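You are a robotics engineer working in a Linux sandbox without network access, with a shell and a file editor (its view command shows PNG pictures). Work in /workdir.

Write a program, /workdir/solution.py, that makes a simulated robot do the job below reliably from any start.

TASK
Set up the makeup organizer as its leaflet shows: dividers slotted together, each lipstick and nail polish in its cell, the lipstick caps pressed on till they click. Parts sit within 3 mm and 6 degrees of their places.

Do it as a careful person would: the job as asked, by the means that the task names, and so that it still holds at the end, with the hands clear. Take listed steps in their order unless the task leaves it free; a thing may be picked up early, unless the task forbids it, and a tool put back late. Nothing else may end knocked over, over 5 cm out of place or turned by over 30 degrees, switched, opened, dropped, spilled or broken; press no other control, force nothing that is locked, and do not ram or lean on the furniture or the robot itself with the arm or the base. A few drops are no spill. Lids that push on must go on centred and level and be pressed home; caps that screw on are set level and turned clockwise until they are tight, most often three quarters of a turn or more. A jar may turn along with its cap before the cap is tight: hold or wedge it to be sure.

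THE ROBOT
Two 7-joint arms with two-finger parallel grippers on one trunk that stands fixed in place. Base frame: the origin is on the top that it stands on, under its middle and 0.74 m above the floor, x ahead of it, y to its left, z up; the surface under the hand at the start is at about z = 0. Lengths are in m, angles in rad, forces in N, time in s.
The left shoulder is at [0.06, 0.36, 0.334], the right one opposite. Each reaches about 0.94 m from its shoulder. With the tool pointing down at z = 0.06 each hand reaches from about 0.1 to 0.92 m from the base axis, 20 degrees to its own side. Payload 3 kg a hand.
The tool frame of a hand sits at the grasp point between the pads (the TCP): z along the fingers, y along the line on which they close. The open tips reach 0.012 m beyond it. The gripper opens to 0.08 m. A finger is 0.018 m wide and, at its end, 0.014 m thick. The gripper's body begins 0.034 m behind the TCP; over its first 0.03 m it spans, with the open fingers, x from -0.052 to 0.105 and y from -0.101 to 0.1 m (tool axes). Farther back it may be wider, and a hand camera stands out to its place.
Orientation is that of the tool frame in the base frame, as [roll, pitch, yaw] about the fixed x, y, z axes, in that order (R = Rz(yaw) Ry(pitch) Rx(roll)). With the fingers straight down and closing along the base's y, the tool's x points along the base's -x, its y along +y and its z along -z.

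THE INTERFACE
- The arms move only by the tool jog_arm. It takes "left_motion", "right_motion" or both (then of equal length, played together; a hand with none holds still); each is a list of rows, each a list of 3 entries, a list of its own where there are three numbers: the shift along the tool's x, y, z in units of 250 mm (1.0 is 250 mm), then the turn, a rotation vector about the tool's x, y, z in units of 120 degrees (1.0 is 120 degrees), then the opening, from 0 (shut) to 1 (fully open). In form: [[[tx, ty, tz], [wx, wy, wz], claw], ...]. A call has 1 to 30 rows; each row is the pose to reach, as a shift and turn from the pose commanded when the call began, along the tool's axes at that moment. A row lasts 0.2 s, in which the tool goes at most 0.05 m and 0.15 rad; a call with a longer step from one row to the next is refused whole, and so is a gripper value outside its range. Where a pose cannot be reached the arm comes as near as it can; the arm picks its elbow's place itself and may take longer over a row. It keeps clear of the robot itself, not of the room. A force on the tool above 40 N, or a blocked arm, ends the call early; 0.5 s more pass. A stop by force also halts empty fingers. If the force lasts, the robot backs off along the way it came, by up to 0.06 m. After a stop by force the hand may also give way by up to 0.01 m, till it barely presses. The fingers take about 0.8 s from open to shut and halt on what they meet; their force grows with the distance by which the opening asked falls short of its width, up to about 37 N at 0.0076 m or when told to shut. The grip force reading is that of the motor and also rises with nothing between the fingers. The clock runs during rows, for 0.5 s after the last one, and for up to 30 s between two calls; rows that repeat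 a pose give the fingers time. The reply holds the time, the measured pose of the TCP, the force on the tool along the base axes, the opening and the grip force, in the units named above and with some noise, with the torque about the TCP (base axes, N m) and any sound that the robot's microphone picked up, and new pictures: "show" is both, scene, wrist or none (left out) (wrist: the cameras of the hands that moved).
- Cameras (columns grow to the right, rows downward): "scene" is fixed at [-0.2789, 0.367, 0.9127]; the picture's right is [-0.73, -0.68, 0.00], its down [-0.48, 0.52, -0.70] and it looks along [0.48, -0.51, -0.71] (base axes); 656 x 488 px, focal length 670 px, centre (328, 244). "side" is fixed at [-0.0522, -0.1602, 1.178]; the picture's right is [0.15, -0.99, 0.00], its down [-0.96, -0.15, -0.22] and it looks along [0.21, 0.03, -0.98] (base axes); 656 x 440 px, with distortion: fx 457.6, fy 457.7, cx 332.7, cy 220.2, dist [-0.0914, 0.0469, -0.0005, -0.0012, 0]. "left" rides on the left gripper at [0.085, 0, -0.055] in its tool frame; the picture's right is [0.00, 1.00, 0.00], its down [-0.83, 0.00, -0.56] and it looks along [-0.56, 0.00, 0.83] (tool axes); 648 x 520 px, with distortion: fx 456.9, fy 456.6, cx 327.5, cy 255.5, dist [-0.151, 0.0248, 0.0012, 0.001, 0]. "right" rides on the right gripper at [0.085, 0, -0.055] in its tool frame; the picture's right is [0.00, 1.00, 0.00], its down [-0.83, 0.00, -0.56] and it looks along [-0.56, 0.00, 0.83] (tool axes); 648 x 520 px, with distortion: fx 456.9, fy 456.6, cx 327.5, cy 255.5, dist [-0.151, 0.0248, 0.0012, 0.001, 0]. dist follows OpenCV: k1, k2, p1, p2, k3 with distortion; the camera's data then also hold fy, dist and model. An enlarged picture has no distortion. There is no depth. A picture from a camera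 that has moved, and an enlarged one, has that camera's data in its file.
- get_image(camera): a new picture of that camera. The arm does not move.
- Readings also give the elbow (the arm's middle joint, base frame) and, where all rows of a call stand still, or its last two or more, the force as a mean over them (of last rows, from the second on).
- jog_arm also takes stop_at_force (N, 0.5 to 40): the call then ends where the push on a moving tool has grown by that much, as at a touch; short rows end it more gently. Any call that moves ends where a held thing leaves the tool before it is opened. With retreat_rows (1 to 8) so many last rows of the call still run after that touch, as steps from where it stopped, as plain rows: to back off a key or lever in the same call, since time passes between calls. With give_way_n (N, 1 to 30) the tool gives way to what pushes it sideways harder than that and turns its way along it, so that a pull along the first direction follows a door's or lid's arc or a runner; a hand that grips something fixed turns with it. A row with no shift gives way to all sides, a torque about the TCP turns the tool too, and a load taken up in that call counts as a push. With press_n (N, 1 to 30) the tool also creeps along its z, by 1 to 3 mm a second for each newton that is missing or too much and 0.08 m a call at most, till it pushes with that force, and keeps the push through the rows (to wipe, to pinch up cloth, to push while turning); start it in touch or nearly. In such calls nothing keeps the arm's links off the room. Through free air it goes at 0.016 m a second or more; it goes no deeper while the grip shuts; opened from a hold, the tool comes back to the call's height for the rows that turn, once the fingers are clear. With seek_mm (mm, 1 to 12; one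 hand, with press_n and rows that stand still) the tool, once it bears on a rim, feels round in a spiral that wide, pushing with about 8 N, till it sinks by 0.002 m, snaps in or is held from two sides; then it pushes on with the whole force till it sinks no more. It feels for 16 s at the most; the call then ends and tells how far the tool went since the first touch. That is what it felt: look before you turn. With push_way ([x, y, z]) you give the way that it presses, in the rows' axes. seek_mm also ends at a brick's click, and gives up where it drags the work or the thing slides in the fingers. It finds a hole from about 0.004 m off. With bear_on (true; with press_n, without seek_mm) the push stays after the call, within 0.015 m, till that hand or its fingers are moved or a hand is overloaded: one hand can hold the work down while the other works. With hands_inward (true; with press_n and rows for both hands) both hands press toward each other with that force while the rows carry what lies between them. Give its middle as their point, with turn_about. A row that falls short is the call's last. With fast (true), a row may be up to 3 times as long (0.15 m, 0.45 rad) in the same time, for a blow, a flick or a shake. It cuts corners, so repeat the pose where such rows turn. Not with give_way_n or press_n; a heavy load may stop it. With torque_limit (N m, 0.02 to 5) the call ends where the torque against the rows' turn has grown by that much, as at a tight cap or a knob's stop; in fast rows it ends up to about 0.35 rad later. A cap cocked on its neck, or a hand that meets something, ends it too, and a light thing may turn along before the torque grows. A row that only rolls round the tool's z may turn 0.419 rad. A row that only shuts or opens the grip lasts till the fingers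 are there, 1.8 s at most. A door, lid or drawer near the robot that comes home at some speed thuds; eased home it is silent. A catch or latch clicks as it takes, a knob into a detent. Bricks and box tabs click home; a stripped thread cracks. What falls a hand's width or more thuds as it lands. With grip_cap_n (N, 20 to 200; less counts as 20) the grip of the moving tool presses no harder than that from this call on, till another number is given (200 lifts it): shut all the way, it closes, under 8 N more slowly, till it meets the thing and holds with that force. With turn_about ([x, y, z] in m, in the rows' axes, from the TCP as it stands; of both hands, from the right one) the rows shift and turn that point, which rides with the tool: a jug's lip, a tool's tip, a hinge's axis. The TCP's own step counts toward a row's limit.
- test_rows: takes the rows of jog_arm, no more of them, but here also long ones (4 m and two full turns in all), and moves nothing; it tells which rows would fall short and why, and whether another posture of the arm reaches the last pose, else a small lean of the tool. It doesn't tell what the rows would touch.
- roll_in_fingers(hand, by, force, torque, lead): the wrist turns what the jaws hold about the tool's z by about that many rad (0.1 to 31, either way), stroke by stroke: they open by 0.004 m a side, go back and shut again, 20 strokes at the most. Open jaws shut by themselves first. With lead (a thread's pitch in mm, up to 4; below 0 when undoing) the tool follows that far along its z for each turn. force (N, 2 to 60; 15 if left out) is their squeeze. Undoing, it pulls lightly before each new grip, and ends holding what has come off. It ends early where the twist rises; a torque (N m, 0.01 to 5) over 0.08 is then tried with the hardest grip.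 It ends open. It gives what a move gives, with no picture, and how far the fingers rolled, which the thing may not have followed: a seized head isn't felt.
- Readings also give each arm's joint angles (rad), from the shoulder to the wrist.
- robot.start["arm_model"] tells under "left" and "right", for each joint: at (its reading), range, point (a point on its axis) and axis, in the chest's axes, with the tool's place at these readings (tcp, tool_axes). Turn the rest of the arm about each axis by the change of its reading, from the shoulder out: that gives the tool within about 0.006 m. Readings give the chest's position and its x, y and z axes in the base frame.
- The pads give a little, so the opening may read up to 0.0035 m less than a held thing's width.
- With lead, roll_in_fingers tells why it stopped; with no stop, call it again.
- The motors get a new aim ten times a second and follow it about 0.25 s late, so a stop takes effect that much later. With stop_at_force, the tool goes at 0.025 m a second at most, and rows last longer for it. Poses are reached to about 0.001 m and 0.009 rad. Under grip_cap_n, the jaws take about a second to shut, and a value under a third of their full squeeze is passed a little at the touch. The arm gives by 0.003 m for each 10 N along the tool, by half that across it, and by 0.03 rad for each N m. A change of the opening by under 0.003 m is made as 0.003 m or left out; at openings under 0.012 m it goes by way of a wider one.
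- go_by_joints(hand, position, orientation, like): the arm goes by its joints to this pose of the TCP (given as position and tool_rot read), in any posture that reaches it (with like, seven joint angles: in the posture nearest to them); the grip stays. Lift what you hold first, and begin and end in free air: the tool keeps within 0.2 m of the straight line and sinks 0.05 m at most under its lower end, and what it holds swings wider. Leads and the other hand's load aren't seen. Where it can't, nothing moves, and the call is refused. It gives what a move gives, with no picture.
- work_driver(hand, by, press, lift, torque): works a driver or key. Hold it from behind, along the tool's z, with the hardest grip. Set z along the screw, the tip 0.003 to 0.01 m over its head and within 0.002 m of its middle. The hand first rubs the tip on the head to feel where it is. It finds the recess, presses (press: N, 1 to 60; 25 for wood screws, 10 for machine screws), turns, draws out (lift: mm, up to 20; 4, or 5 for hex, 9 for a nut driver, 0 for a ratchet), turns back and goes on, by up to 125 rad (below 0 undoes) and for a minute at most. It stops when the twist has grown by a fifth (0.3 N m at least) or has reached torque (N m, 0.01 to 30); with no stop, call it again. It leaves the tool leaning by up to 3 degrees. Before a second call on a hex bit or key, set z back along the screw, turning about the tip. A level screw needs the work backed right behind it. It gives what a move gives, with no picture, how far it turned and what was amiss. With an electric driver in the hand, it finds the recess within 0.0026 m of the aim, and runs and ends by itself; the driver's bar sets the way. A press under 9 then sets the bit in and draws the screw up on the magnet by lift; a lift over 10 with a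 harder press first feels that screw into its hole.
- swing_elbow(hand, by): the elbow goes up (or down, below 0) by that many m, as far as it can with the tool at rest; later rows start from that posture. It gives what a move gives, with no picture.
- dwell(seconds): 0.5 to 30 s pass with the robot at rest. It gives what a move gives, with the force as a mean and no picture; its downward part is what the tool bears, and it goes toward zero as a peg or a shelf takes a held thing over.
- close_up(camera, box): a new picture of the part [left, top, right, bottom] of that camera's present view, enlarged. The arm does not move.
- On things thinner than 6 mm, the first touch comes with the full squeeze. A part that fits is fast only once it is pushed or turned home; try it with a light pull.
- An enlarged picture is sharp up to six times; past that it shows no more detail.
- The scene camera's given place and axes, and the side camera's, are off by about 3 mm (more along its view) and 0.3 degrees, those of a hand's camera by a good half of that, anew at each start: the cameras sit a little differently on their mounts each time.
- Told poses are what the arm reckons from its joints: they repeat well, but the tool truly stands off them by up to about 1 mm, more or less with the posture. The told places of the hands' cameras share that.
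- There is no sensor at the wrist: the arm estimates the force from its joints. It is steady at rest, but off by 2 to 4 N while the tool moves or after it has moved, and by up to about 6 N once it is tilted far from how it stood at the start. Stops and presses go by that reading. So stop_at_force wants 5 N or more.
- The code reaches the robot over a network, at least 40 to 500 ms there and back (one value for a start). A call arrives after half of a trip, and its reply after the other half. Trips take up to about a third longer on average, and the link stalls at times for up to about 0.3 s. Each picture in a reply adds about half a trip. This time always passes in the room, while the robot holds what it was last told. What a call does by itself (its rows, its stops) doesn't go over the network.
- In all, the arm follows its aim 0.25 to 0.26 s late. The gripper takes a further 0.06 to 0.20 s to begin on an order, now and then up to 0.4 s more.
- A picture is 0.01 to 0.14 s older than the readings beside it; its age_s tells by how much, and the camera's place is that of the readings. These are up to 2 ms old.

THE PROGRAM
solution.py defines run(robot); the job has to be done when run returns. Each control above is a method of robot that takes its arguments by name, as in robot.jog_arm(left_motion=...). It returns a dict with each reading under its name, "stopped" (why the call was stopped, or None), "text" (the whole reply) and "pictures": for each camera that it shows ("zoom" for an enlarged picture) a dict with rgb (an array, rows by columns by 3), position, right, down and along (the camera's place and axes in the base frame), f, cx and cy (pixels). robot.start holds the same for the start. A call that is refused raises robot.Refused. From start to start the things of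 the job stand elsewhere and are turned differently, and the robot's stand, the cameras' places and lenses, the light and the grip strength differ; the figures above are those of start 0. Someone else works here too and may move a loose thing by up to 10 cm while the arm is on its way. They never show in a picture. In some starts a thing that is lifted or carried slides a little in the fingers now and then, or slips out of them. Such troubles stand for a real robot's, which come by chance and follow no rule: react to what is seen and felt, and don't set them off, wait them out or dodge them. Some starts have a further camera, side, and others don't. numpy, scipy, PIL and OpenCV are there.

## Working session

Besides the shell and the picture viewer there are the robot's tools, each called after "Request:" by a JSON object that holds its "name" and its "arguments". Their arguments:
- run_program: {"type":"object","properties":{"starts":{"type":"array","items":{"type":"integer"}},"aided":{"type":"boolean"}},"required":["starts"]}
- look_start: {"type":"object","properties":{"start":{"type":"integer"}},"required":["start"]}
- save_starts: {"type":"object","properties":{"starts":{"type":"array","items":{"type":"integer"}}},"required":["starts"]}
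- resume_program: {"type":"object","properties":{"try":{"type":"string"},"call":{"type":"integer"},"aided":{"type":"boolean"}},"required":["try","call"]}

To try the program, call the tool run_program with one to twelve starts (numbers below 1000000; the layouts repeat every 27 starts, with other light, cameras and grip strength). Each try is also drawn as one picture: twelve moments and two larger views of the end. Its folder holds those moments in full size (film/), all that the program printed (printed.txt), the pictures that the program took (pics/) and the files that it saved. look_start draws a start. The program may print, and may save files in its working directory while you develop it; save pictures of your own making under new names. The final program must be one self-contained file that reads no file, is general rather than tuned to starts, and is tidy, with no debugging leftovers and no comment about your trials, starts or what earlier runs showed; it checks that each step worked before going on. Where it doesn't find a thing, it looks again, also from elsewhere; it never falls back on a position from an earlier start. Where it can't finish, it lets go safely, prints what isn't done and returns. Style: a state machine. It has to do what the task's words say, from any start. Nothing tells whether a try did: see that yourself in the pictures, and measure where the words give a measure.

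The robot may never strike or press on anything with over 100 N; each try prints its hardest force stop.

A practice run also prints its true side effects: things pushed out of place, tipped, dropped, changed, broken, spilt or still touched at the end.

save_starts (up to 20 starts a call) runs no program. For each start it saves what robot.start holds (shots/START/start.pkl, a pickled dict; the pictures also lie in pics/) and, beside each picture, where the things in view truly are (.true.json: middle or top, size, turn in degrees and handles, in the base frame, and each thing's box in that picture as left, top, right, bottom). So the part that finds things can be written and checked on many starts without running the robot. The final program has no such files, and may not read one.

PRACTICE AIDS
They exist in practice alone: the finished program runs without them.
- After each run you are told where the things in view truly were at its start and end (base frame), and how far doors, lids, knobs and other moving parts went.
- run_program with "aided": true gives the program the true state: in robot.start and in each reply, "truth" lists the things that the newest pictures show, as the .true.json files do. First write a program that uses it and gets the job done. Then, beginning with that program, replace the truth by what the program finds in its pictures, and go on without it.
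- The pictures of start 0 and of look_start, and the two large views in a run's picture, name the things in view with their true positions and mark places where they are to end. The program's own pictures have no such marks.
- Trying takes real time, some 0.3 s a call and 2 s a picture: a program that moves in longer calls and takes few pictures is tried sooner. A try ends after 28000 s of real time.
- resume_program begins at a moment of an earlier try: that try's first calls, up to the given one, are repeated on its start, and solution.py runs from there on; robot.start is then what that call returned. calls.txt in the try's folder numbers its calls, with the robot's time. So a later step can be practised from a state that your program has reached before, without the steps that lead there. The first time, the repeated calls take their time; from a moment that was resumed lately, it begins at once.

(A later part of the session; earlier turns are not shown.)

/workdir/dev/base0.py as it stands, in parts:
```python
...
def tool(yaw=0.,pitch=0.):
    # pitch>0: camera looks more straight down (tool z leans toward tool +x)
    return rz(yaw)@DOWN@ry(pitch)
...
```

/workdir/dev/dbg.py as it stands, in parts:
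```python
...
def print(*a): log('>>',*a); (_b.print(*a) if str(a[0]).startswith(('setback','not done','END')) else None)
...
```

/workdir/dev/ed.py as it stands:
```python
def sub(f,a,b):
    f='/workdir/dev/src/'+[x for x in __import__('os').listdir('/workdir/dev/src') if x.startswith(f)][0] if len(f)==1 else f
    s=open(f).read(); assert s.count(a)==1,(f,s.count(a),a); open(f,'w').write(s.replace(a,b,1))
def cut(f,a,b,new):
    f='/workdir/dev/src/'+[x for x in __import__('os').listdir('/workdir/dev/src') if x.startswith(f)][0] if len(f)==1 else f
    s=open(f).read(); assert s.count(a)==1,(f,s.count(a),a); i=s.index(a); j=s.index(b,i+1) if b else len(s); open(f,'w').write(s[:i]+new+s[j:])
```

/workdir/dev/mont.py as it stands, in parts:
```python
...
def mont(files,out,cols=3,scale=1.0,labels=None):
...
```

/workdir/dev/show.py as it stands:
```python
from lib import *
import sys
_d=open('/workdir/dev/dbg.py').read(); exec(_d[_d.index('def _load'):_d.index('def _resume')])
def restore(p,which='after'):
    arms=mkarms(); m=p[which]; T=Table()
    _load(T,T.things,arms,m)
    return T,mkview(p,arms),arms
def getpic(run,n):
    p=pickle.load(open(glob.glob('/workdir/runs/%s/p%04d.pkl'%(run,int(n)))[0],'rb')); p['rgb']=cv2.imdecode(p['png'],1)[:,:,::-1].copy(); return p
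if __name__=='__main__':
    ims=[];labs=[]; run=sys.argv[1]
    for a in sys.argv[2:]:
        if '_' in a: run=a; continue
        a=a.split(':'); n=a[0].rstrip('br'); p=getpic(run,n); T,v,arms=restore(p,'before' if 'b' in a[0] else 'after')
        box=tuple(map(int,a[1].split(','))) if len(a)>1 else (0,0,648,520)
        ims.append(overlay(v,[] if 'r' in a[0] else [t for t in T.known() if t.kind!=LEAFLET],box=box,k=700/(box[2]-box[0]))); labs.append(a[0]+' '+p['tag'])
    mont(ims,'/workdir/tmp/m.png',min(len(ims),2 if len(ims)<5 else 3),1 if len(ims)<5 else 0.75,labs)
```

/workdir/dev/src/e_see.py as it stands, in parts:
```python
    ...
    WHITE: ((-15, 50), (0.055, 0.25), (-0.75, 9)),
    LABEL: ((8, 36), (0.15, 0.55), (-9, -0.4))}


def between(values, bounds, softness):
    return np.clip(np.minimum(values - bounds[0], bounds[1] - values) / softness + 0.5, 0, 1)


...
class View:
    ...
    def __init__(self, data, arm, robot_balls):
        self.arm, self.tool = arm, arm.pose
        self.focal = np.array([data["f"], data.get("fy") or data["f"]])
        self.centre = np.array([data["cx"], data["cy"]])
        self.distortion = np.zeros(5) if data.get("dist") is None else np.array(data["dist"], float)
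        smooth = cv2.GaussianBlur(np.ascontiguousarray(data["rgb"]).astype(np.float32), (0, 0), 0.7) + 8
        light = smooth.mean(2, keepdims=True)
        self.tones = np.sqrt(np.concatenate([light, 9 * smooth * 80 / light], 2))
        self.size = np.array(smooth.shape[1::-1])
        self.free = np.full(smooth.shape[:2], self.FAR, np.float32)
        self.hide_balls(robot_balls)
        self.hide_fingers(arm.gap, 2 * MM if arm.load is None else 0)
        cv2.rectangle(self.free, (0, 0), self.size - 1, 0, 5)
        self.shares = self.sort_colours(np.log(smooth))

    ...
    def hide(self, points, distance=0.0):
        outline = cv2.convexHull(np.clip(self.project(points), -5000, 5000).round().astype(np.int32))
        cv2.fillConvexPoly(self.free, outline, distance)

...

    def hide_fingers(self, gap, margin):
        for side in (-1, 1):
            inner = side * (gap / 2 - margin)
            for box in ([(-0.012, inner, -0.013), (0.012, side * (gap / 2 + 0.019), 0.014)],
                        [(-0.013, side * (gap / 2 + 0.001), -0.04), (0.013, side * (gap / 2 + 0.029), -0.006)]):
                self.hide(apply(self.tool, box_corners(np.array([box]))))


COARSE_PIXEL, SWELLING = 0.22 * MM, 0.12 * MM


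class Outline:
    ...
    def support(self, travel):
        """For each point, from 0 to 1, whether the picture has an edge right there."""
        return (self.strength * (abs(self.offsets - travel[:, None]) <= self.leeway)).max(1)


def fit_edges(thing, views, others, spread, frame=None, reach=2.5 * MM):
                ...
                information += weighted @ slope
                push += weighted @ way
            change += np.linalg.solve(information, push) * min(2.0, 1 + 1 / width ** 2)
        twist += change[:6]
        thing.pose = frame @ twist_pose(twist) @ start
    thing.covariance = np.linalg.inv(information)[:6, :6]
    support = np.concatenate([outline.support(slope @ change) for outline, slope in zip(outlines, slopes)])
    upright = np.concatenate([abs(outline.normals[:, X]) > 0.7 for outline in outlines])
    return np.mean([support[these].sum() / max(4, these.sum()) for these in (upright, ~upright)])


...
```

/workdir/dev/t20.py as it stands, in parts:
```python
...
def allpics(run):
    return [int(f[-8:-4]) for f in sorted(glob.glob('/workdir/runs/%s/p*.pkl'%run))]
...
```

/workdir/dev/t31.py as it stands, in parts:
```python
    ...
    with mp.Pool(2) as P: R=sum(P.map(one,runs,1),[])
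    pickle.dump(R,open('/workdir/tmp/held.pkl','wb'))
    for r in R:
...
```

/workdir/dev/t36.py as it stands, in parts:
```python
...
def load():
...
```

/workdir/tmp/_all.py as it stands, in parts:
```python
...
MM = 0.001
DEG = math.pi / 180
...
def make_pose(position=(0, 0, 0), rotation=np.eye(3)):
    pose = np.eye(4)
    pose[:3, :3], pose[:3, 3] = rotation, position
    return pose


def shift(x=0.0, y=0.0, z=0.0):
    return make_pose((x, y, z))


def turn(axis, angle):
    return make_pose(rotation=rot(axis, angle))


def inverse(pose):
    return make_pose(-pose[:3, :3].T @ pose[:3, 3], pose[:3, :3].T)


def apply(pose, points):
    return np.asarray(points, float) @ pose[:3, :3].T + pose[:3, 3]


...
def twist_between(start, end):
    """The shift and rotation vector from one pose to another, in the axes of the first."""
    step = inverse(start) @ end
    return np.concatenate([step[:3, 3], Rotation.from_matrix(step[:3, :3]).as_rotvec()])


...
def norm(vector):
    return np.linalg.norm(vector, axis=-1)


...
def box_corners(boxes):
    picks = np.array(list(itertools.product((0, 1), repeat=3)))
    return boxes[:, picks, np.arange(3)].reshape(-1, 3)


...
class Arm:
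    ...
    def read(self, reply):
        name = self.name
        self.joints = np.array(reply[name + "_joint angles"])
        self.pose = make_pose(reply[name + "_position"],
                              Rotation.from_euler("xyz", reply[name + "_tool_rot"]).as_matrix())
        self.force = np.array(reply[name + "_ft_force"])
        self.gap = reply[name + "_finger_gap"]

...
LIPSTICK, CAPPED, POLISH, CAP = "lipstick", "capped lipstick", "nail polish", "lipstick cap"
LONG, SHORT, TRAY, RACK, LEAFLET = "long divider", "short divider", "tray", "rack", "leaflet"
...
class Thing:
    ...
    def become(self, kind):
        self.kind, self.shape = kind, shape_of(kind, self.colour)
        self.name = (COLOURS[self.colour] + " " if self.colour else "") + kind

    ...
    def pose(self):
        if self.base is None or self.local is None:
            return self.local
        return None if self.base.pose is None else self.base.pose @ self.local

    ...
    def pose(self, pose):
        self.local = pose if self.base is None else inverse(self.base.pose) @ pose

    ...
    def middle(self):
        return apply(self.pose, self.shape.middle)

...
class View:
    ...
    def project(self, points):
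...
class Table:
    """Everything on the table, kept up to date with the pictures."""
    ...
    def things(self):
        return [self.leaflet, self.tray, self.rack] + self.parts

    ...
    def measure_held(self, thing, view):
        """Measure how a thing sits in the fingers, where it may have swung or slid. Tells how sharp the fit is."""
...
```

View /workdir/tmp/m.png

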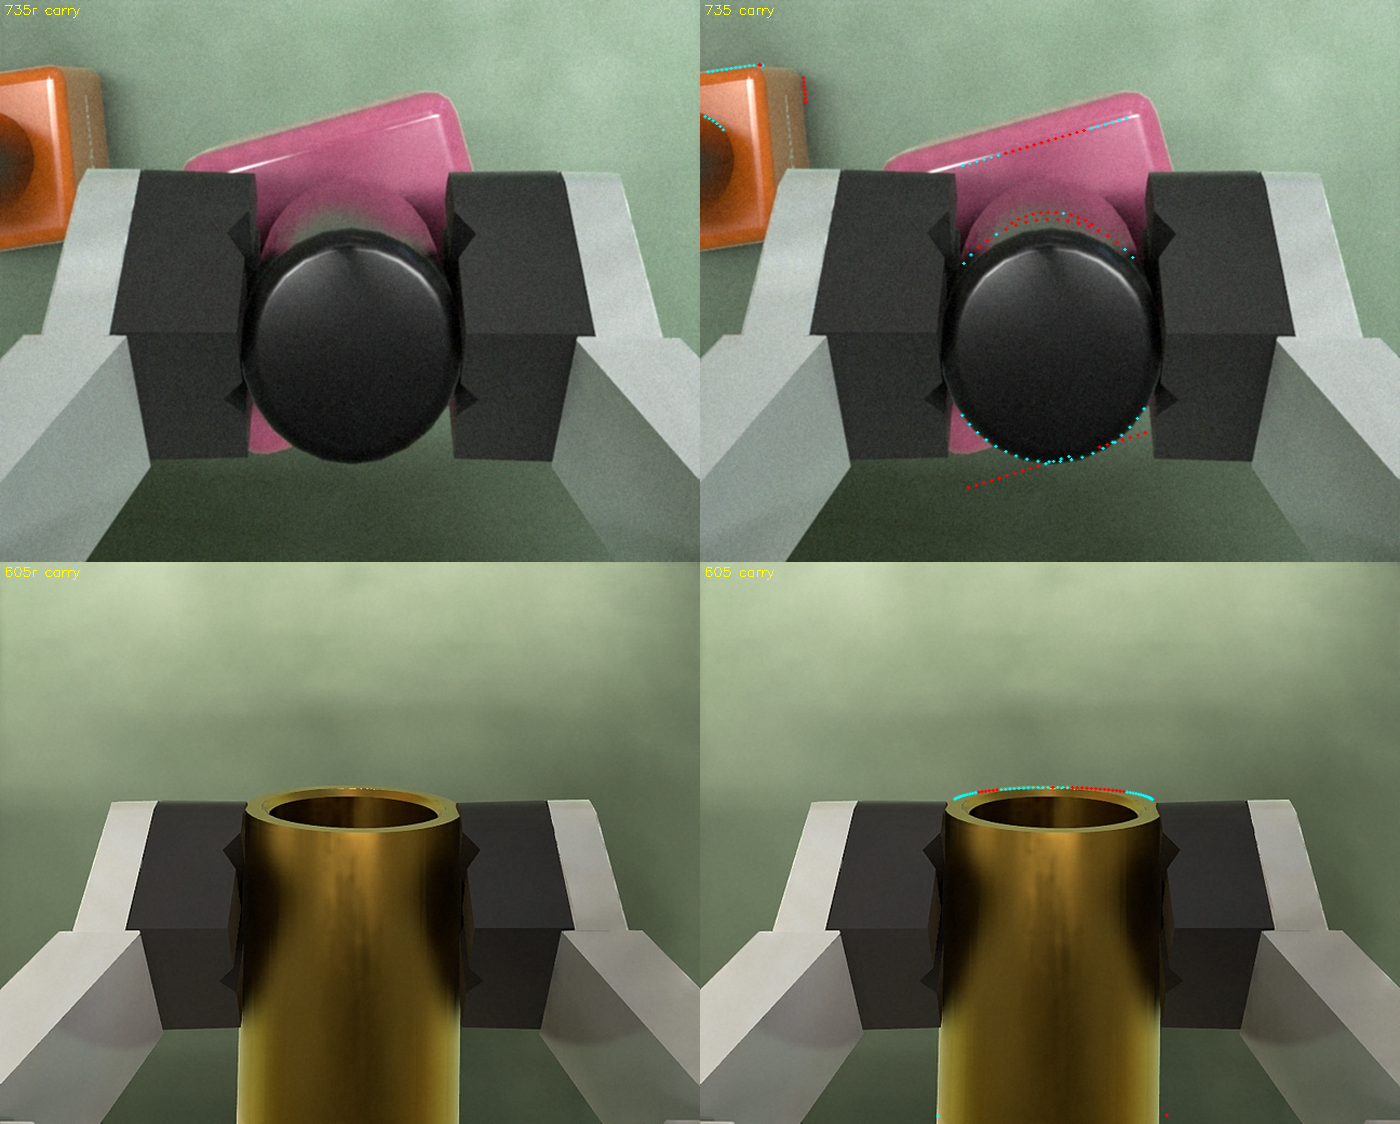

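```bash
cd /workdir/dev; export OMP_NUM_THREADS=1; cat t20.py | head -30; cat t38.py; cat lib.py | head -60; sed -n 140,283p src/d_things.py; cat > /tmp/a.py <<'E'
from show import *
p=getpic('022_start1',605); print([t for t in p['truth'] if 'cap' in t['name']][:3])
p=getpic('022_start21',130) if False else None
E
./py /tmp/a.py
```

```text
from show import *
from show import _load
S=np.array([1e3,1e3,1e3,57.3,57.3,57.3])
def allpics(run):
    return [int(f[-8:-4]) for f in sorted(glob.glob('/workdir/runs/%s/p*.pkl'%run))]
def recal(run):
    arms=mkarms(); vs=[]
    for n in allpics(run):
        p=getpic(run,n)
        if p['tag'] not in('survey','calibrate'): break
        v=mkview(p,arms); last=p
        if p['tag']=='calibrate': vs.append(v)
    T=restore(last)[0]
    for n,a in arms.items():
        e=calibrate(a,[v for v in vs if v.arm is a],T); print(n,'%.2fmm'%(e*1e3),twist_between(np.eye(4),a.mount_error)*S,T.tray.middle*1e3,heading(T.tray.pose[:3,0])/DEG)
    return {n:a.mount_error for n,a in arms.items()}
IMS=[]
if __name__=='__main__':
  run=sys.argv[1]; M=recal(run); hold=None
  for n in allpics(run):
    p=getpic(run,n)
    if p['tag']=='approach': hold=None
    if p['tag'] not in('carry','insert') or n>int(sys.argv[2]): continue
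    for k in M: p['before']['arms'][k]=(M[k],)+p['before']['arms'][k][1:]
    T,v,arms=restore(p,'before'); a=v.arm; th=a.load
    th.hold=th.local if hold is None else hold; h0=th.hold
    t0=time.time(); s=T.measure_held(th,v); hold=th.hold
    if str(n) in sys.argv[3:]: IMS.append(overlay(v,T.known(T.leaflet),[th],k=500,margin=25))
    c=[t for t in p['truth'] if t['name']==th.name]
    t=min(c,key=lambda t:norm(np.array(t['centre'])-th.middle)) if c else None
# dividers in hand: score of the no-slip fit and the best slip, against truth (hold as logged before the picture)
from t20 import *
import multiprocessing as mp
def one(run):
    out=[]; bad=False
    for n in allpics(run):
        p=pickle.load(open('/workdir/runs/%s/p%04d.pkl'%(run,n),'rb'))
        if p['tag']=='approach': bad=False; hold=None
        if p['tag'] not in('carry','insert') or p['f']<470 or not any(isinstance(b,str) and c['kind'] in(LONG,SHORT) for b,l,c in p['before']['things']): continue
        p=getpic(run,n); T,v,arms=restore(p,'before'); a=v.arm; th=a.load
        if hold is not None: th.hold=hold
        if th.middle[Z]<0.05: continue
        t=min([t for t in p['truth'] if t['name']==th.name],key=lambda t:norm(np.array(t['centre'])-th.middle))
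        def err(): return norm((th.middle-t['centre']))*1e3, math.acos(min(1,th.pose[2,2]))/DEG-t['tilt']
        h0=th.hold; th.local=h0; e0=err()
        frame=a.pose@turn(Y,math.atan2(h0[X,Z],h0[Z,Z])); s0=fit_edges(th,[v],T.known(th),(*IN_HAND,0.4*DEG),frame,1*MM)
        s=T.measure_held(th,v); e1=err(); hold=th.hold
        out.append((run[4:],n,p['tag'][:3],th.kind[:5],round(th.middle[Z]*1e3),s0,s,hold is not h0,e0,e1,(twist_between(np.eye(4),th.local@inverse(h0))*S)[[0,2,4]]))
    return out
if __name__=='__main__':
    runs=[os.path.basename(d) for g in sys.argv[1:] for d in sorted(glob.glob('/workdir/runs/'+g))]
    with mp.Pool(2) as P: R=sum(P.map(one,runs,1),[])
    print(len(R),'s0 of good holds',np.percentile([r[5] for r in R if r[8][0]<1.8 and abs(r[8][1])<1.5],[0,2,10,25,50]).round(2))
    for r in R:
        if r[7] or (r[9][0]>2.2 or abs(r[9][1])>2) and r[9][0]<9: print(*r[:5],'s %.2f>%.2f'%r[5:7],'SLIP'*r[7],'err %.1f/%.0f > %.1f/%.0f'%(*r[8],*r[9]),r[10].round(1))
import glob,os,pickle,time
_src=''.join(open(f).read() for f in sorted(glob.glob(os.path.dirname(os.path.abspath(__file__))+'/src/*.py')))
open('/workdir/tmp/_all.py','w').write(_src)
exec(compile(_src,'/workdir/tmp/_all.py','exec'))
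from load import loadrun; from mont import mont
np.set_printoptions(precision=3, suppress=True, linewidth=200)
ALLT=pickle.load(open('/workdir/dev/allt.pkl','rb'))
START=pickle.load(open('/workdir/shots/0/start.pkl','rb'))
def mkarms(): return {n:Arm(n,START) for n in('left','right')}
def mkview(p,arms):
    for a in arms.values(): a.read(p['state'])
    a=arms[p['camera']]; o=[b for b in arms.values() if b is not a][0]
    v=View(p,a,np.concatenate([TRUNK,a.balls()[BALL_LINK<=1],o.balls()])); v.rgb=p['rgb']; v.size=np.array(v.rgb.shape[1::-1]); return v
def truth_things(T):
    out=[]
    inv={v:k for k,v in COLOURS.items()}
    for t in T:
        n=t['name'];c=np.array(t['centre']);col=inv.get(n.split()[0])
        kind={'makeup organizer':TRAY}.get(n,n if not col else n.split(' ',1)[1])
        try: th=Thing(kind,col)
        except Exception: continue
        if kind not in (TRAY,LONG,SHORT,CAP,LIPSTICK,POLISH): continue
        R=turn(Z,t['yaw']*DEG)
        if kind==CAP and t['tilt']>45: R=R@turn(Y,t['tilt']*DEG)
        th.pose=shift(*c)@R@shift(*-th.shape.middle); out.append(th)
    return out
def overlay(view,things,sel=None,box=None,k=3,margin=12):
    im=view.rgb[:,:,::-1].astype(np.uint8)
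    os_=[Outline(t,view,[o for o in things if o is not t],2) for t in (sel or things)]
    if box is None:
        px=np.concatenate([o.pixels for o in os_]+[np.zeros((0,2))])
        if not len(px): return im
        lo=np.maximum(px.min(0)-margin,0).astype(int);hi=np.minimum(px.max(0)+margin,view.size).astype(int)
    else: lo,hi=np.array(box[:2]),np.array(box[2:])
    if k>20: k=k/(hi-lo).max()
    im=im[lo[1]:hi[1],lo[0]:hi[0]]; im=np.clip(im*(200/max(np.percentile(im,98),60)),0,255).astype(np.uint8)
    im=cv2.resize(im,None,fx=k,fy=k,interpolation=cv2.INTER_CUBIC)
    for o in os_:
        s=o.support(np.zeros(len(o.points)))
        for p,v in zip(o.pixels,s):
            q=((p-lo+0.5)*k-0.5)*16
            cv2.circle(im,(int(q[0]),int(q[1])),16,(255,255,0) if v>0.5 else (0,0,255),-1,cv2.LINE_AA,4)
    return im
                     + [block(x, (-2, 2), (1.2, 14.5), WOOD) for x in spans(37.3, (-4,), 5.1)]
                     + [block(x, (-2, 2), (0, 1.2), WOOD) for x in spans(36.1, (-4,), 7.5)])
    if kind == TRAY:
        return Shape(tray_solids())
    if kind == LEAFLET:
        return Shape([block((0, 3), (-211, 211), (0, 297), WHITE)])
    return Shape([block((-33.7, 33.7), (-77.7, 77.7), (0, 8), DARK_WOOD)]
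                 + [block((-33.7, 33.7), y, (8, 18), DARK_WOOD) for y in spans(77.7, (-60, -20, 20, 60), 6)])


class Thing:
    """A thing of the job, and where it is believed to be.

    Its base is what it moves with: the tray, the rack, an arm, or None for the table. Its local pose is
    given in the base's frame, and is None while the thing is lost.
    """

    def __init__(self, kind, colour=None):
        self.colour = colour
        self.become(kind)
        self.base = self.local = self.hold = self.last_seen = None
        self.examined = False

    def become(self, kind):
        self.kind, self.shape = kind, shape_of(kind, self.colour)
        self.name = (COLOURS[self.colour] + " " if self.colour else "") + kind

    @property
    def pose(self):
        if self.base is None or self.local is None:
            return self.local
        return None if self.base.pose is None else self.base.pose @ self.local

    @pose.setter
    def pose(self, pose):
        self.local = pose if self.base is None else inverse(self.base.pose) @ pose

    def put_on(self, base, pose):
        self.base = base
        self.pose = pose

    def lose(self):
        self.last_seen = self.pose
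        self.base = self.local = None

    @property
    def middle(self):
        return apply(self.pose, self.shape.middle)

    @property
    def is_round(self):
        return self.kind in (LIPSTICK, CAPPED, CAP)

    @property
    def is_divider(self):
        return self.kind in (LONG, SHORT)

    @property
    def stands(self):
        return abs(self.pose[Z, Z]) > 0.95

    def spun(self, degrees):
        """The thing's pose, turned about the vertical through its middle."""
        middle = shift(*self.middle)
        return [middle @ turn(Z, angle * DEG) @ inverse(middle) @ self.pose for angle in degrees]

    def resting_poses(self):
        """For each way in which the thing can rest on the table, the usual first: its poses over the origin."""
        standing, lying, flat, circle = np.eye(4), turn(Y, 90 * DEG), turn(X, 90 * DEG), range(0, 360, 15)
        ways = {LIPSTICK: [(standing, [0]), (lying, circle)], CAPPED: [(standing, [0]), (lying, circle)],
                POLISH: [(standing, circle[:6]), (lying, circle)],
                CAP: [(lying, circle[:12]), (standing, [0])],
                LONG: [(standing, circle[:12]), (flat, circle)],
                SHORT: [(standing, circle), (flat, circle), (inverse(flat), circle)],
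                TRAY: [(standing, circle)], RACK: [(standing, circle)]}[self.kind]
        return [[self.set_down(turn(Z, yaw * DEG) @ tilt) for yaw in yaws] for tilt, yaws in ways]

    def set_down(self, orientation):
        rotation = orientation[:3, :3]
        middle = rotation @ self.shape.middle
        return make_pose((-middle[X], -middle[Y], -self.shape.lowest(rotation)), rotation)

    def level(self):
        """Take the last traces of tilt and height out of the pose of a thing that nearly rests on its base."""
        up = self.local[Z, :3]
        axis = abs(up).argmax()
        rest = unit(up * (1, 1, 0)) if self.is_round and axis != Z else np.eye(3)[axis] * np.sign(up[axis])
        if self.kind == LEAFLET or up @ rest < math.cos(5 * DEG):
            return
        middle = shift(*self.shape.middle)
        local = self.local @ middle @ twist_pose(np.r_[0, 0, 0, np.cross(rest, up)]) @ inverse(middle)
        lift = local[Z, 3] + self.shape.lowest(local[:3, :3]) - (0 if self.base is None else SEAT[self.base.kind])
        if abs(lift) < 2.5 * MM:
            self.local = above(local, -lift)

    def with_riders(self, riders):
        """A stand-in that has the shape of this thing together with those that sit square on it."""
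        whole, solids = Thing(self.kind), [self.shape.solids]
        for rider in riders:
            its, rotation = rider.shape.solids.copy(), np.eye(3) if rider.is_round else rider.local[:3, :3]
            its[:, :3], its[:, 3:6] = apply(rider.local, its[:, :3]), its[:, 3:6] @ abs(rotation).T
            solids.append(its)
        whole.shape = Shape(np.concatenate(solids))
        return whole

    def distance(self, points):
        """How far points are from the thing's bounding box."""
        local = apply(inverse(self.pose), points)
        return norm(np.maximum(np.maximum(self.shape.bounds[0] - local, local - self.shape.bounds[1]), 0))

    @property
    def skin(self):
        return apply(self.pose, self.shape.skin)

    def balls(self):
        radius = max(0.3 * MM, self.shape.spacing - 6.5 * MM)
        return np.column_stack([self.skin, np.full(len(self.shape.skin), radius)])

    def gap_to(self, pose, balls):
        shape = self.shape
        return box_gap(np.stack([shape.centres - shape.halves, shape.centres + shape.halves], 1), pose, balls)

    def cast(self, eye, rays):
        """For unit rays in the base frame: the distance to the thing, its material there and the face's axis."""
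        depth, material, face = np.full(len(rays), np.inf), np.zeros(len(rays), int), np.zeros(len(rays), int)
        offset = self.middle - eye
        near = offset @ offset - (rays @ offset) ** 2 < self.shape.radius ** 2
        if near.any():
            depth[near], solid, face[near] = self.shape.cast(apply(inverse(self.pose), eye),
                                                             rays[near] @ self.pose[:3, :3])
            material[near] = self.shape.materials[solid]
        return depth, material, face


def cast_all(things, eye, rays):
    """What each ray meets first: the distance, the material and a number for the face."""
    depth = np.where(rays[:, Z] < -1e-6, -(eye[Z] + 2 * MM) / np.minimum(rays[:, Z], -1e-6), 10.0)
    material, face = np.full(len(rays), MAT), np.full(len(rays), -1)
    for index, thing in enumerate(things):
        its_depth, its_material, its_face = thing.cast(eye, rays)
        nearer = its_depth < depth
        depth[nearer], material[nearer] = its_depth[nearer], its_material[nearer]
        face[nearer] = 3 * index + its_face[nearer]
    return depth, material, face
[{'name': 'lipstick cap', 'centre': [0.297, -0.123, 0.063], 'size': [0.024, 0.024, 0.034], 'yaw': -39.0, 'tilt': 0, 'foot_top_z': [0.046, 0.081]}, {'name': 'lipstick cap', 'centre': [0.256, -0.117, 0.063], 'size': [0.024, 0.024, 0.034], 'yaw': -33.0, 'tilt': 0, 'foot_top_z': [0.046, 0.081]}, {'name': 'lipstick cap', 'centre': [0.078, -0.118, 0.097], 'size': [0.024, 0.024, 0.034], 'yaw': -93.0, 'tilt': 90, 'foot_top_z': [0.084, 0.109]}]
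```

```bash
cd /workdir/dev; export OMP_NUM_THREADS=1; cat > mkheld.py <<'E'
# dataset of picks: grasp-time hold and the close-ups taken with the thing in hand
from t20 import *
import multiprocessing as mp
def one(run):
    picks=[]; cur=None
    for n in allpics(run):
        p=pickle.load(open('/workdir/runs/%s/p%04d.pkl'%(run,n),'rb'))
        if p['tag']=='approach': cur=None
        held=[(k,b,l,c) for k,(b,l,c) in enumerate(p['before']['things']) if isinstance(b,str)]
        if not held or p['tag'] not in('carry','insert','set_down') or not p.get('truth'): continue
        k,b,l,c=held[0]
        if cur is None: cur=dict(run=run,index=k,kind=c['kind'],hold=c['hold'],arm=b,pics=[]); picks.append(cur)
        if p['f']<470: continue
        st=p['state']; tool=make_pose(st[b+'_position'],Rotation.from_euler('xyz',st[b+'_tool_rot']).as_matrix())
        th=Table().things[k]; th.become(c['kind']); th.pose=tool@cur['hold']
        cs=[t for t in p['truth'] if t['name']==th.name.replace('capped ','')]
        t=min(cs,key=lambda t:norm(np.array(t['centre'])-th.middle)) if cs else None
        if t is None or norm(np.array(t['centre'])-th.middle)>0.03: cur['pics'].append(dict(n=n,tag=p['tag'],truth=None)); continue
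        cur['pics'].append(dict(n=n,tag=p['tag'],truth=t,off=(t['centre']-th.middle)@tool[:3,:3]*1e3,dtilt=t['tilt']-math.acos(min(1,th.pose[2,2]))/DEG,z=th.middle[2],tilt=math.acos(min(1,th.pose[2,2]))/DEG))
    return picks
if __name__=='__main__':
    runs=[os.path.basename(d) for g in sys.argv[1:] for d in sorted(glob.glob('/workdir/runs/'+g))]
    with mp.Pool(2) as P: R=sum(P.map(one,runs,1),[])
    pickle.dump(R,open('/workdir/tmp/held.pkl','wb'))
    print(len(R),sum(len(r['pics']) for r in R))
    for r in R:
        ps=[p for p in r['pics'] if p['truth']]
        if any(norm(p['off'][[0,2]])>2.2 or abs(p['dtilt'])>2.2 for p in ps):
            print(r['run'][1:].replace('_start','s'),r['kind'][-6:],'hz%.0f'%(math.atan2(r['hold'][0,2],-r['hold'][2,2])/DEG),' '.join('%d:(%.0f %.0f %.0f)'%(p['n'],p['off'][0],p['off'][2],p['dtilt']) for p in ps[:7]))
E
./py mkheld.py '018_*' '019_*' '022_*'
```

```text
multiprocessing.pool.RemoteTraceback: 
"""
Traceback (most recent call last):
  File "/workdir/dev/mkheld.py", line 15, in one
    th=Table().things[k]; th.become(c['kind']); th.pose=tool@cur['hold']
                                                ^^^^^^^
  File "/workdir/tmp/_all.py", line 796, in pose
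    self.local = pose if self.base is None else inverse(self.base.pose) @ pose
                                                ~~~~~~~^^^^^^^^^^^^^^^^
  File "/workdir/tmp/_all.py", line 55, in inverse
    return make_pose(-pose[:3, :3].T @ pose[:3, 3], pose[:3, :3].T)
                      ~~~~^^^^^^^^
TypeError: 'NoneType' object is not subscriptable
"""

The above exception was the direct cause of the following exception:

Traceback (most recent call last):
  File "/workdir/dev/mkheld.py", line 23, in <module>
    with mp.Pool(2) as P: R=sum(P.map(one,runs,1),[])
                                ~~~~~^^^^^^^^^^^^
TypeError: 'NoneType' object is not subscriptable
```

```bash
cd /workdir/dev; export OMP_NUM_THREADS=1; sed -i "s/th.become(c\['kind'\]); th.pose=tool/th.become(c['kind']); th.base=None; th.pose=tool/" mkheld.py; ./py mkheld.py '018_*' '019_*' '022_*' 2>&1 | cut -c1-200
```

```text
516 1960
18s1 ck cap hz-52 596:(1 -2 0) 601:(2 -1 0)
18s10 ivider hz-0 174:(-0 1 0) 178:(-1 2 2) 182:(-1 2 -2) 190:(-1 2 -2) 193:(-1 2 -2)
18s10 polish hz-0 877:(2 -2 -0) 881:(1 -2 -0) 885:(1 -2 0)
18s4 ivider hz25 581:(1 -4 0) 584:(1 -3 -1) 588:(1 -4 0) 596:(1 -4 0) 600:(1 -3 0) 604:(1 -3 0) 607:(2 -3 -1)
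18s4 ivider hz24 878:(5 -3 -1) 881:(5 -3 1) 885:(5 -4 1) 893:(5 -4 1) 897:(6 -4 -2)
18s6 pstick hz12 319:(-0 -1 -0) 324:(-1 2 -0) 328:(-0 2 -0)
18s7 ivider hz-0 131:(-1 -1 -0) 134:(-1 -1 -0) 138:(-1 2 3) 143:(-1 2 -4) 146:(-2 2 -4)
18s8 pstick hz0 532:(0 4 -0) 535:(0 3 -0) 539:(0 3 -0)
19s0 pstick hz0 653:(-1 3 -0) 656:(-0 4 -0) 660:(-1 4 -0)
19s12 ivider hz-0 139:(1 -0 -0) 143:(-0 0 -0) 147:(-0 -1 -0) 151:(-0 -1 -0) 154:(-1 -1 -0) 158:(-0 -0 -0) 161:(-0 -1 -0)
19s12 polish hz-25 913:(0 -2 -0) 919:(0 -1 -0) 923:(-1 -1 -0)
19s14 pstick hz0 871:(0 3 1) 874:(-0 2 1) 878:(0 2 -0)
19s15 ivider hz-0 134:(-1 0 -0) 138:(0 -0 -0) 142:(-1 1 2) 146:(-1 2 -1) 149:(-1 2 -2)
19s2 ivider hz-0 139:(-1 1 -0) 143:(-2 1 -0) 147:(-2 0 -0) 151:(-2 0 -0) 155:(-2 1 1)
22s0 ck cap hz-44 665:(0 1 -1) 672:(1 4 1) 676:(1 3 1) 682:(1 3 1) 685:(1 3 1) 689:(1 3 1)
22s1 ck cap hz-52 605:(-4 -3 0) 610:(-5 -3 0) 614:(-5 -3 -0) 620:(-5 -3 0) 623:(-4 -3 0) 627:(-5 -3 1) 633:(-4 -3 0)
22s12 pstick hz-12 349:(0 -2 -0) 353:(0 -0 -0) 357:(-0 -1 -0)
22s12 polish hz-25 715:(1 -2 -0) 721:(-0 -1 -0) 725:(-1 -1 -0)
22s15 ck cap hz-78 470:(-2 -0 -0) 473:(-3 -0 0)
22s19 ivider hz-0 87:(1 1 -0) 90:(0 6 4) 94:(0 5 4)
22s19 pstick hz25 324:(0 1 -0) 330:(-1 5 -0) 334:(-1 4 -0)
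22s19 polish hz-0 794:(-0 16 1)
22s21 ivider hz0 132:(-0 1 -0) 136:(-0 3 4) 140:(-0 3 -5)
22s21 ivider hz12 167:(-0 1 -0) 171:(-1 3 4) 175:(-1 3 -3) 181:(-1 2 -2) 184:(-1 3 -2) 188:(-1 2 -2) 194:(-2 4 -0)
22s21 ck cap hz-44 528:(-0 -0 -1) 534:(0 0 0) 538:(-0 0 0) 544:(0 0 -1) 547:(0 0 -1) 551:(-0 1 -1) 557:(-0 -0 -1)
```

```bash
cd /workdir/dev; export OMP_NUM_THREADS=1; cat > /tmp/a.py <<'E'
from show import *
ims=[]
for run,n in (('022_start1',605),('022_start3',735),('022_start21',528),('022_start21',132)):
    p=getpic(run,n); T,v,arms=restore(p,'before'); a=v.arm
    im=p['rgb'][:,:,::-1].copy()
    for side in(-1,1):
        for box,c in (([(-0.009,side*a.gap/2,-0.008),(0.009,side*(a.gap/2+0.0145),0.012)],(0,255,255)),):
            C=v.project(apply(v.tool,box_corners(np.array([box]))))
            for i in range(8):
                for j in range(i):
                    if bin(i^j).count('1')==1: cv2.line(im,tuple(C[i].round().astype(int)),tuple(C[j].round().astype(int)),c,1)
    cs,_=cv2.findContours((v.free<1).astype(np.uint8),cv2.RETR_LIST,cv2.CHAIN_APPROX_NONE); cv2.drawContours(im,cs,-1,(0,0,255),1)
    ims.append(im); print(a.gap)
mont(ims,'/workdir/tmp/m.png',2,1,['']*4)
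E
./py /tmp/a.py
```

```text
0.0231
0.017
0.023
0.0031
```

View /workdir/tmp/m.png

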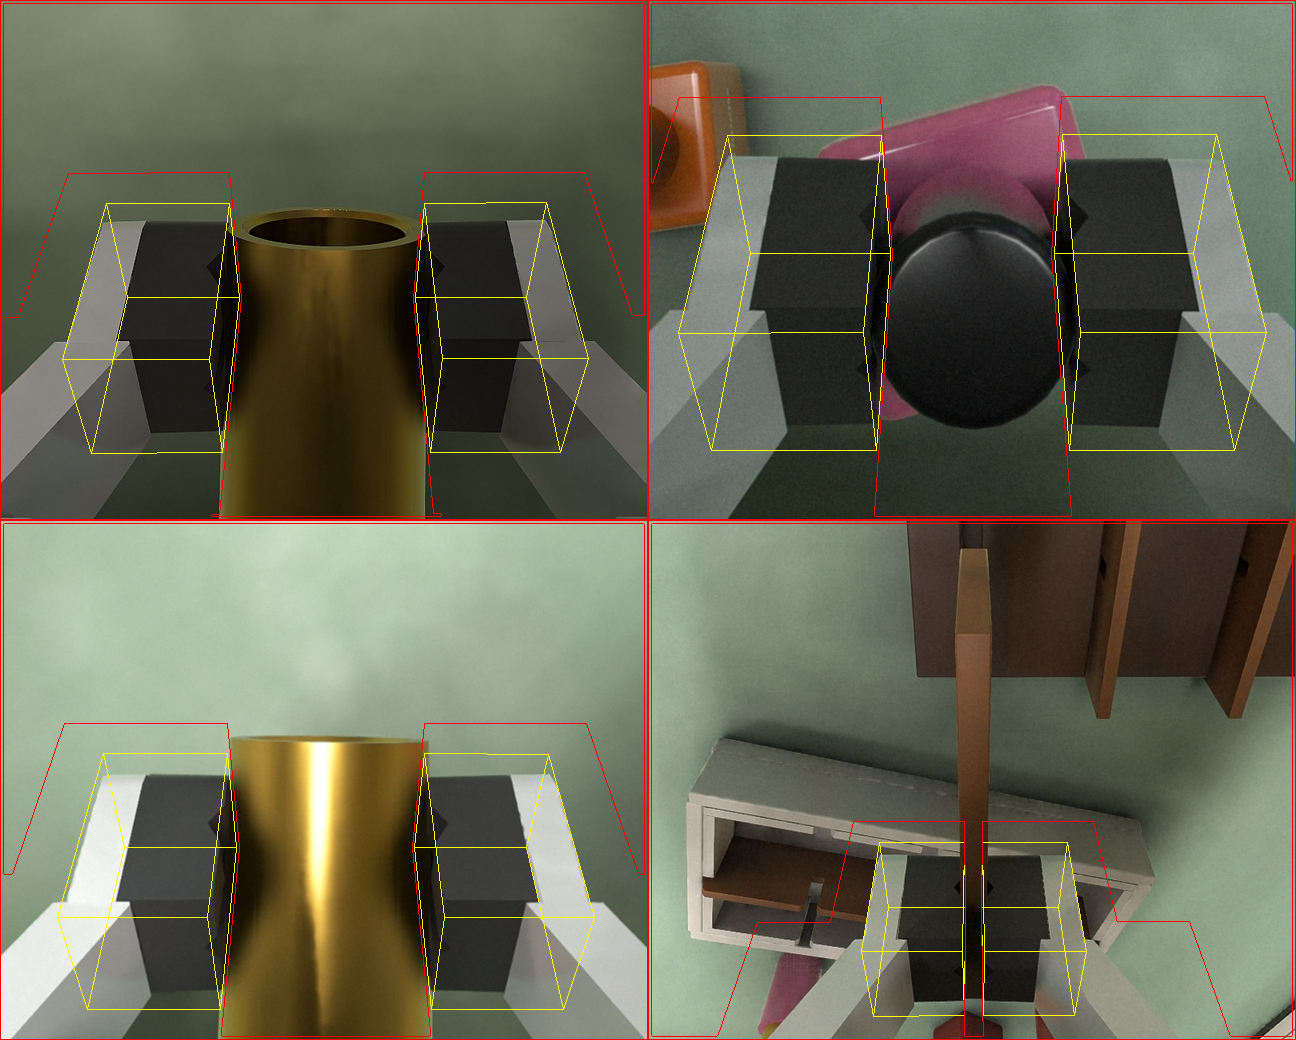

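```bash
cd /workdir/dev; export OMP_NUM_THREADS=1; cp -r src /workdir/tmp/src_022; cat > t40.py <<'E'
# held-thing estimator on the dataset: false slips, and recovery of synthetic slips.  t40.py stride [kinds]
from t20 import *
import multiprocessing as mp
R=pickle.load(open('/workdir/tmp/held.pkl','rb'))
def real(r): return any(p['truth'] and (norm(p['off'][[0,2]])>2.6 or abs(p['dtilt'])>2.2) for p in r['pics'])
def err(a,b):
    t=twist_between(a,b); return np.array([norm(t[:2])*1e3,t[2]*1e3,norm(t[3:5])/DEG])
def one(r):
    out=[]; ps=r['pics']
    for q in [ps[0]]+ps[2:3]:
        p=getpic(r['run'],q['n']); T,v,arms=restore(p,'before'); a=v.arm; th=a.load
        if th.middle[Z]<0.045: continue
        h0=th.hold=r['hold']; t0=time.time(); s=T.measure_held(th,v); false=th.hold is not h0; e0=err(h0,th.local); t1=time.time()-t0
        rnd=np.random.default_rng(q['n']); down=-a.pose[Z,:3]*(1,0,1)
        if q is not ps[0] and th.kind==CAP:
            st=getpic(r['run'],ps[0]['n'])['state']; down=-Rotation.from_euler('xyz',st[a.name+'_tool_rot']).as_matrix()[2]*(1,0,1) if rnd.random()<0.5 else down
        swing=rnd.uniform(3,5.5)*DEG*-np.sign(apply(h0,th.shape.middle)[X]) if th.is_divider else 0
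        th.hold=th.local=inverse(shift(*down*rnd.uniform(2.5,5)*MM)@turn(Y,swing))@h0
        s1=T.measure_held(th,v); e1=err(h0,th.local)
        out.append((r['run'],q['n'],th.kind,round(math.atan2(h0[0,2],-h0[2,2])/DEG),s,false,e0,s1,e1,t1))
    return out
if __name__=='__main__':
    sel=[r for r in R if r['pics'] and not real(r) and (len(sys.argv)<3 or r['kind'].split()[-1] in sys.argv[2:])][::int(sys.argv[1])]
    with mp.Pool(2) as P: O=sum(P.map(one,sel,1),[])
    for k in (LONG,SHORT,LIPSTICK,POLISH,CAP):
        o=[x for x in O if x[2]==k]
        if not o: continue
        pc=lambda v,q=(50,90,100):np.percentile(v,q).round(2)
        print(k,len(o),'false',sum(x[5] for x in o),'s',pc([x[4] for x in o],(0,10,50)),'lat',pc([x[6][0] for x in o]),'| synth lat',pc([x[8][0] for x in o]),'ax',pc([abs(x[8][1]) for x in o]),'deg',pc([x[8][2] for x in o]),'t %.1f'%np.mean([x[9] for x in o]))
    bad=[x for x in O if x[6][0]>1 or x[6][2]>1.5 or x[8][0]>1.5 or x[8][2]>2.5]
    print(len(bad),'bad')
    for x in bad[:int(os.environ.get('N',14))]: print(x[0][1:],x[1],x[2][-7:],x[3],'s %.2f'%x[4],'FALSE'*x[5],x[6].round(1),'| s %.2f'%x[7],x[8].round(1))
E
time N=6 timeout 570 ./py t40.py 5
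```

```text
long divider 11 false 0 s [0.6  0.6  0.63] lat [0.27 0.53 0.7 ] | synth lat [1.38 2.31 2.35] ax [5.01 6.   6.3 ] deg [3.37 5.44 5.48] t 4.1
short divider 32 false 1 s [0.77 0.82 0.87] lat [0.18 0.23 0.29] | synth lat [0.27 0.58 1.44] ax [0.38 1.   4.17] deg [0.24 0.6  1.18] t 0.1
lipstick 40 false 0 s [0.72 0.75 0.81] lat [0.25 0.37 0.55] | synth lat [0.28 0.48 0.72] ax [0.53 1.03 4.07] deg [0.31 0.7  0.98] t 0.0
nail polish 23 false 1 s [0.63 0.66 0.73] lat [0.25 0.49 0.82] | synth lat [0.41 1.03 1.52] ax [1.14 1.58 1.96] deg [0.28 1.03 1.16] t 0.6
lipstick cap 72 false 4 s [0.48 0.79 0.84] lat [0.17 0.37 2.47] | synth lat [1.41 2.6  3.86] ax [0.27 0.61 1.45] deg [0.2  1.58 5.7 ] t 0.1
42 bad
18_start1 596 ick cap -52 s 0.82 FALSE [0.3 0.1 2.4] | s 0.74 [ 3.9 -0.7  0.1]
18_start10 745 ick cap -44 s 0.88  [ 0.3 -0.1  0.1] | s 0.89 [ 2.8 -0.4  0.1]
18_start6 100 divider 0 s 0.63  [0.1 0.1 0.1] | s 0.56 [1.7 5.6 5.1]
18_start8 102 divider 0 s 0.62  [0.3 0.2 0. ] | s 0.58 [1.4 5.1 3.4]
18_start8 600 ick cap -44 s 0.88  [ 0.2 -0.4  0.1] | s 0.90 [ 2.5 -0.6  0.1]
18_start9 446 ick cap -44 s 0.87  [0.3 0.1 0. ] | s 0.88 [ 2.6 -0.2  0.2]
real	2m21.545s
user	4m36.614s
sys	0m1.028s
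```

```bash
cd /workdir/dev; export OMP_NUM_THREADS=1; cat > /tmp/e.py <<'E'
from ed import *
sub('e',"self.hide_fingers(arm.gap, 2 * MM if arm.load is None else 0)","self.hide_fingers(arm.gap, 3 * MM if arm.load is None else 0)")
cut('e',"    def hide_fingers(self","\n\nCOARSE_PIXEL",'''    def hide_fingers(self, gap, margin):
        for side, (inner, outer, low, high, half) in itertools.product((-1, 1), FINGER_PARTS):
            box = [(-half - margin, side * (gap / 2 + inner - margin), low - margin),
                   (half + margin, side * (gap / 2 + outer + margin), high + margin)]
            self.hide(apply(self.tool, box_corners(np.array([box]))))
''')
sub('e',"def between(values","""# A finger's tip and its root: from and to where they reach out from the pad and along the tool, and half their width.
FINGER_PARTS = np.array([(0, 16, -8, 10.6, 8.8), (4, 28, -40, -6, 11.5)]) * MM


def between(values""")
sub('e',"(-9, -0.4))}\n\n\n# A finger","(-9, -0.4))}\n# A finger")
sub('e',"""    return np.mean([support[these].sum() / max(4, these.sum()) for these in (upright, ~upright)])""",
"""    weights = np.where(upright, *(min(1, 16 / max(1, these.sum())) for these in (upright, ~upright)))
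    return support @ weights / max(8, weights.sum())""")
E
./py /tmp/e.py; grep -n "COARSE_PIXEL, SW" -B4 src/e_see.py | head; time N=30 timeout 570 ./py t40.py 5 cap polish
```

```text
148-                   (half + margin, side * (gap / 2 + outer + margin), high + margin)]
149-            self.hide(apply(self.tool, box_corners(np.array([box]))))
150-
151-
152:COARSE_PIXEL, SWELLING = 0.22 * MM, 0.12 * MM
nail polish 24 false 1 s [0.57 0.63 0.73] lat [0.3  0.71 1.07] | synth lat [0.49 1.24 3.92] ax [0.96 2.91 3.6 ] deg [0.28 0.56 4.13] t 0.8
lipstick cap 63 false 2 s [0.71 0.74 0.83] lat [0.19 0.34 0.6 ] | synth lat [1.27 2.65 3.27] ax [0.36 0.74 2.24] deg [0.37 1.65 5.42] t 0.1
26 bad
18_start1 455 ick cap -44 s 0.90  [0.2 0.  0. ] | s 0.87 [ 2.9 -0.3  0. ]
18_start10 745 ick cap -44 s 0.89  [ 0.3 -0.1  0.1] | s 0.88 [ 2.8 -0.4  0.1]
18_start8 652 ick cap 115 s 0.71  [ 0.3 -0.1  0.2] | s 0.70 [1.6 0.7 0.2]
18_start8 677 ick cap 115 s 0.71  [ 0.2 -0.   0.3] | s 0.69 [1.5 0.7 0.3]
19_start0 782 ick cap 0 s 0.75  [0.4 0.4 0.3] | s 0.78 [1.6 1.5 0.3]
19_start1 462 ick cap -44 s 0.89  [ 0.  -0.1  0.1] | s 0.89 [ 2.5 -0.4  0.1]
19_start1 471 ick cap -44 s 0.81  [ 0.1 -0.1  0.1] | s 0.87 [ 2.  -0.3  0.1]
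19_start1 793 ick cap -52 s 0.83  [0.2 0.1 0.1] | s 0.86 [2.1 0.  5.4]
19_start13 509 ick cap -52 s 0.83  [0.1 0.  0.2] | s 0.85 [ 1.8 -0.3  0.3]
19_start13 518 ick cap -52 s 0.71  [ 0.3 -0.4  0.2] | s 0.80 [ 0.2 -0.6  2.8]
19_start14 540 ick cap -52 s 0.79  [0.3 0.  0.1] | s 0.87 [1.8 0.2 2.2]
19_start17 657 ick cap -52 s 0.84  [ 0.1 -0.6  0.1] | s 0.89 [ 1.7 -1.   0.6]
19_start18 778 ick cap -44 s 0.90  [ 0.2 -0.3  0.1] | s 0.93 [ 2.6 -0.5  0.1]
19_start18 786 ick cap -44 s 0.81  [ 0.2 -0.4  0.1] | s 0.88 [ 1.9 -0.3  3.2]
19_start18 997  polish 0 s 0.73  [ 1.1 -1.   0.2] | s 0.76 [ 1.  -1.4  0.5]
19_start3 267 ick cap -38 s 0.91  [ 0.1 -0.2  0. ] | s 0.81 [ 3.3 -0.2  0.1]
19_start5 391 ick cap -78 s 0.92  [0.3 0.2 0.1] | s 0.80 [ 1.6 -0.7  0.1]
19_start5 585 ick cap -52 s 0.82  [ 0.1 -0.2  0.2] | s 0.87 [ 1.9 -0.5  0.7]
22_start1 553 ick cap -38 s 0.90 FALSE [ 0.2 -1.8  0.2] | s 0.87 [ 2.8 -2.1  0.8]
22_start1 563 ick cap -38 s 0.92 FALSE [ 0.1 -1.9  0.4] | s 0.89 [ 2.8 -2.2  1.1]
22_start19 701 ick cap -52 s 0.81  [ 0.3 -0.2  0.1] | s 0.88 [2.7 0.5 2.7]
22_start19 712 ick cap -52 s 0.80  [ 0.1 -0.1  0.1] | s 0.77 [ 2.  -0.6  0. ]
22_start20 396 ick cap -52 s 0.78  [0.2 0.3 0.2] | s 0.73 [ 3.2 -0.3  0.1]
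22_start20 647 ick cap 56 s 0.98  [ 0.3 -0.2  0. ] | s 0.98 [ 2.3 -0.7  3.8]
22_start23 778  polish 0 s 0.78  [0.1 0.4 0.1] | s 0.72 [1.5 2.3 0.6]
22_start3 842  polish 46 s 0.73 FALSE [ 0.7 -2.   0.2] | s 0.79 [3.9 3.5 4.1]
real	0m56.476s
user	1m46.177s
sys	0m0.627s
```

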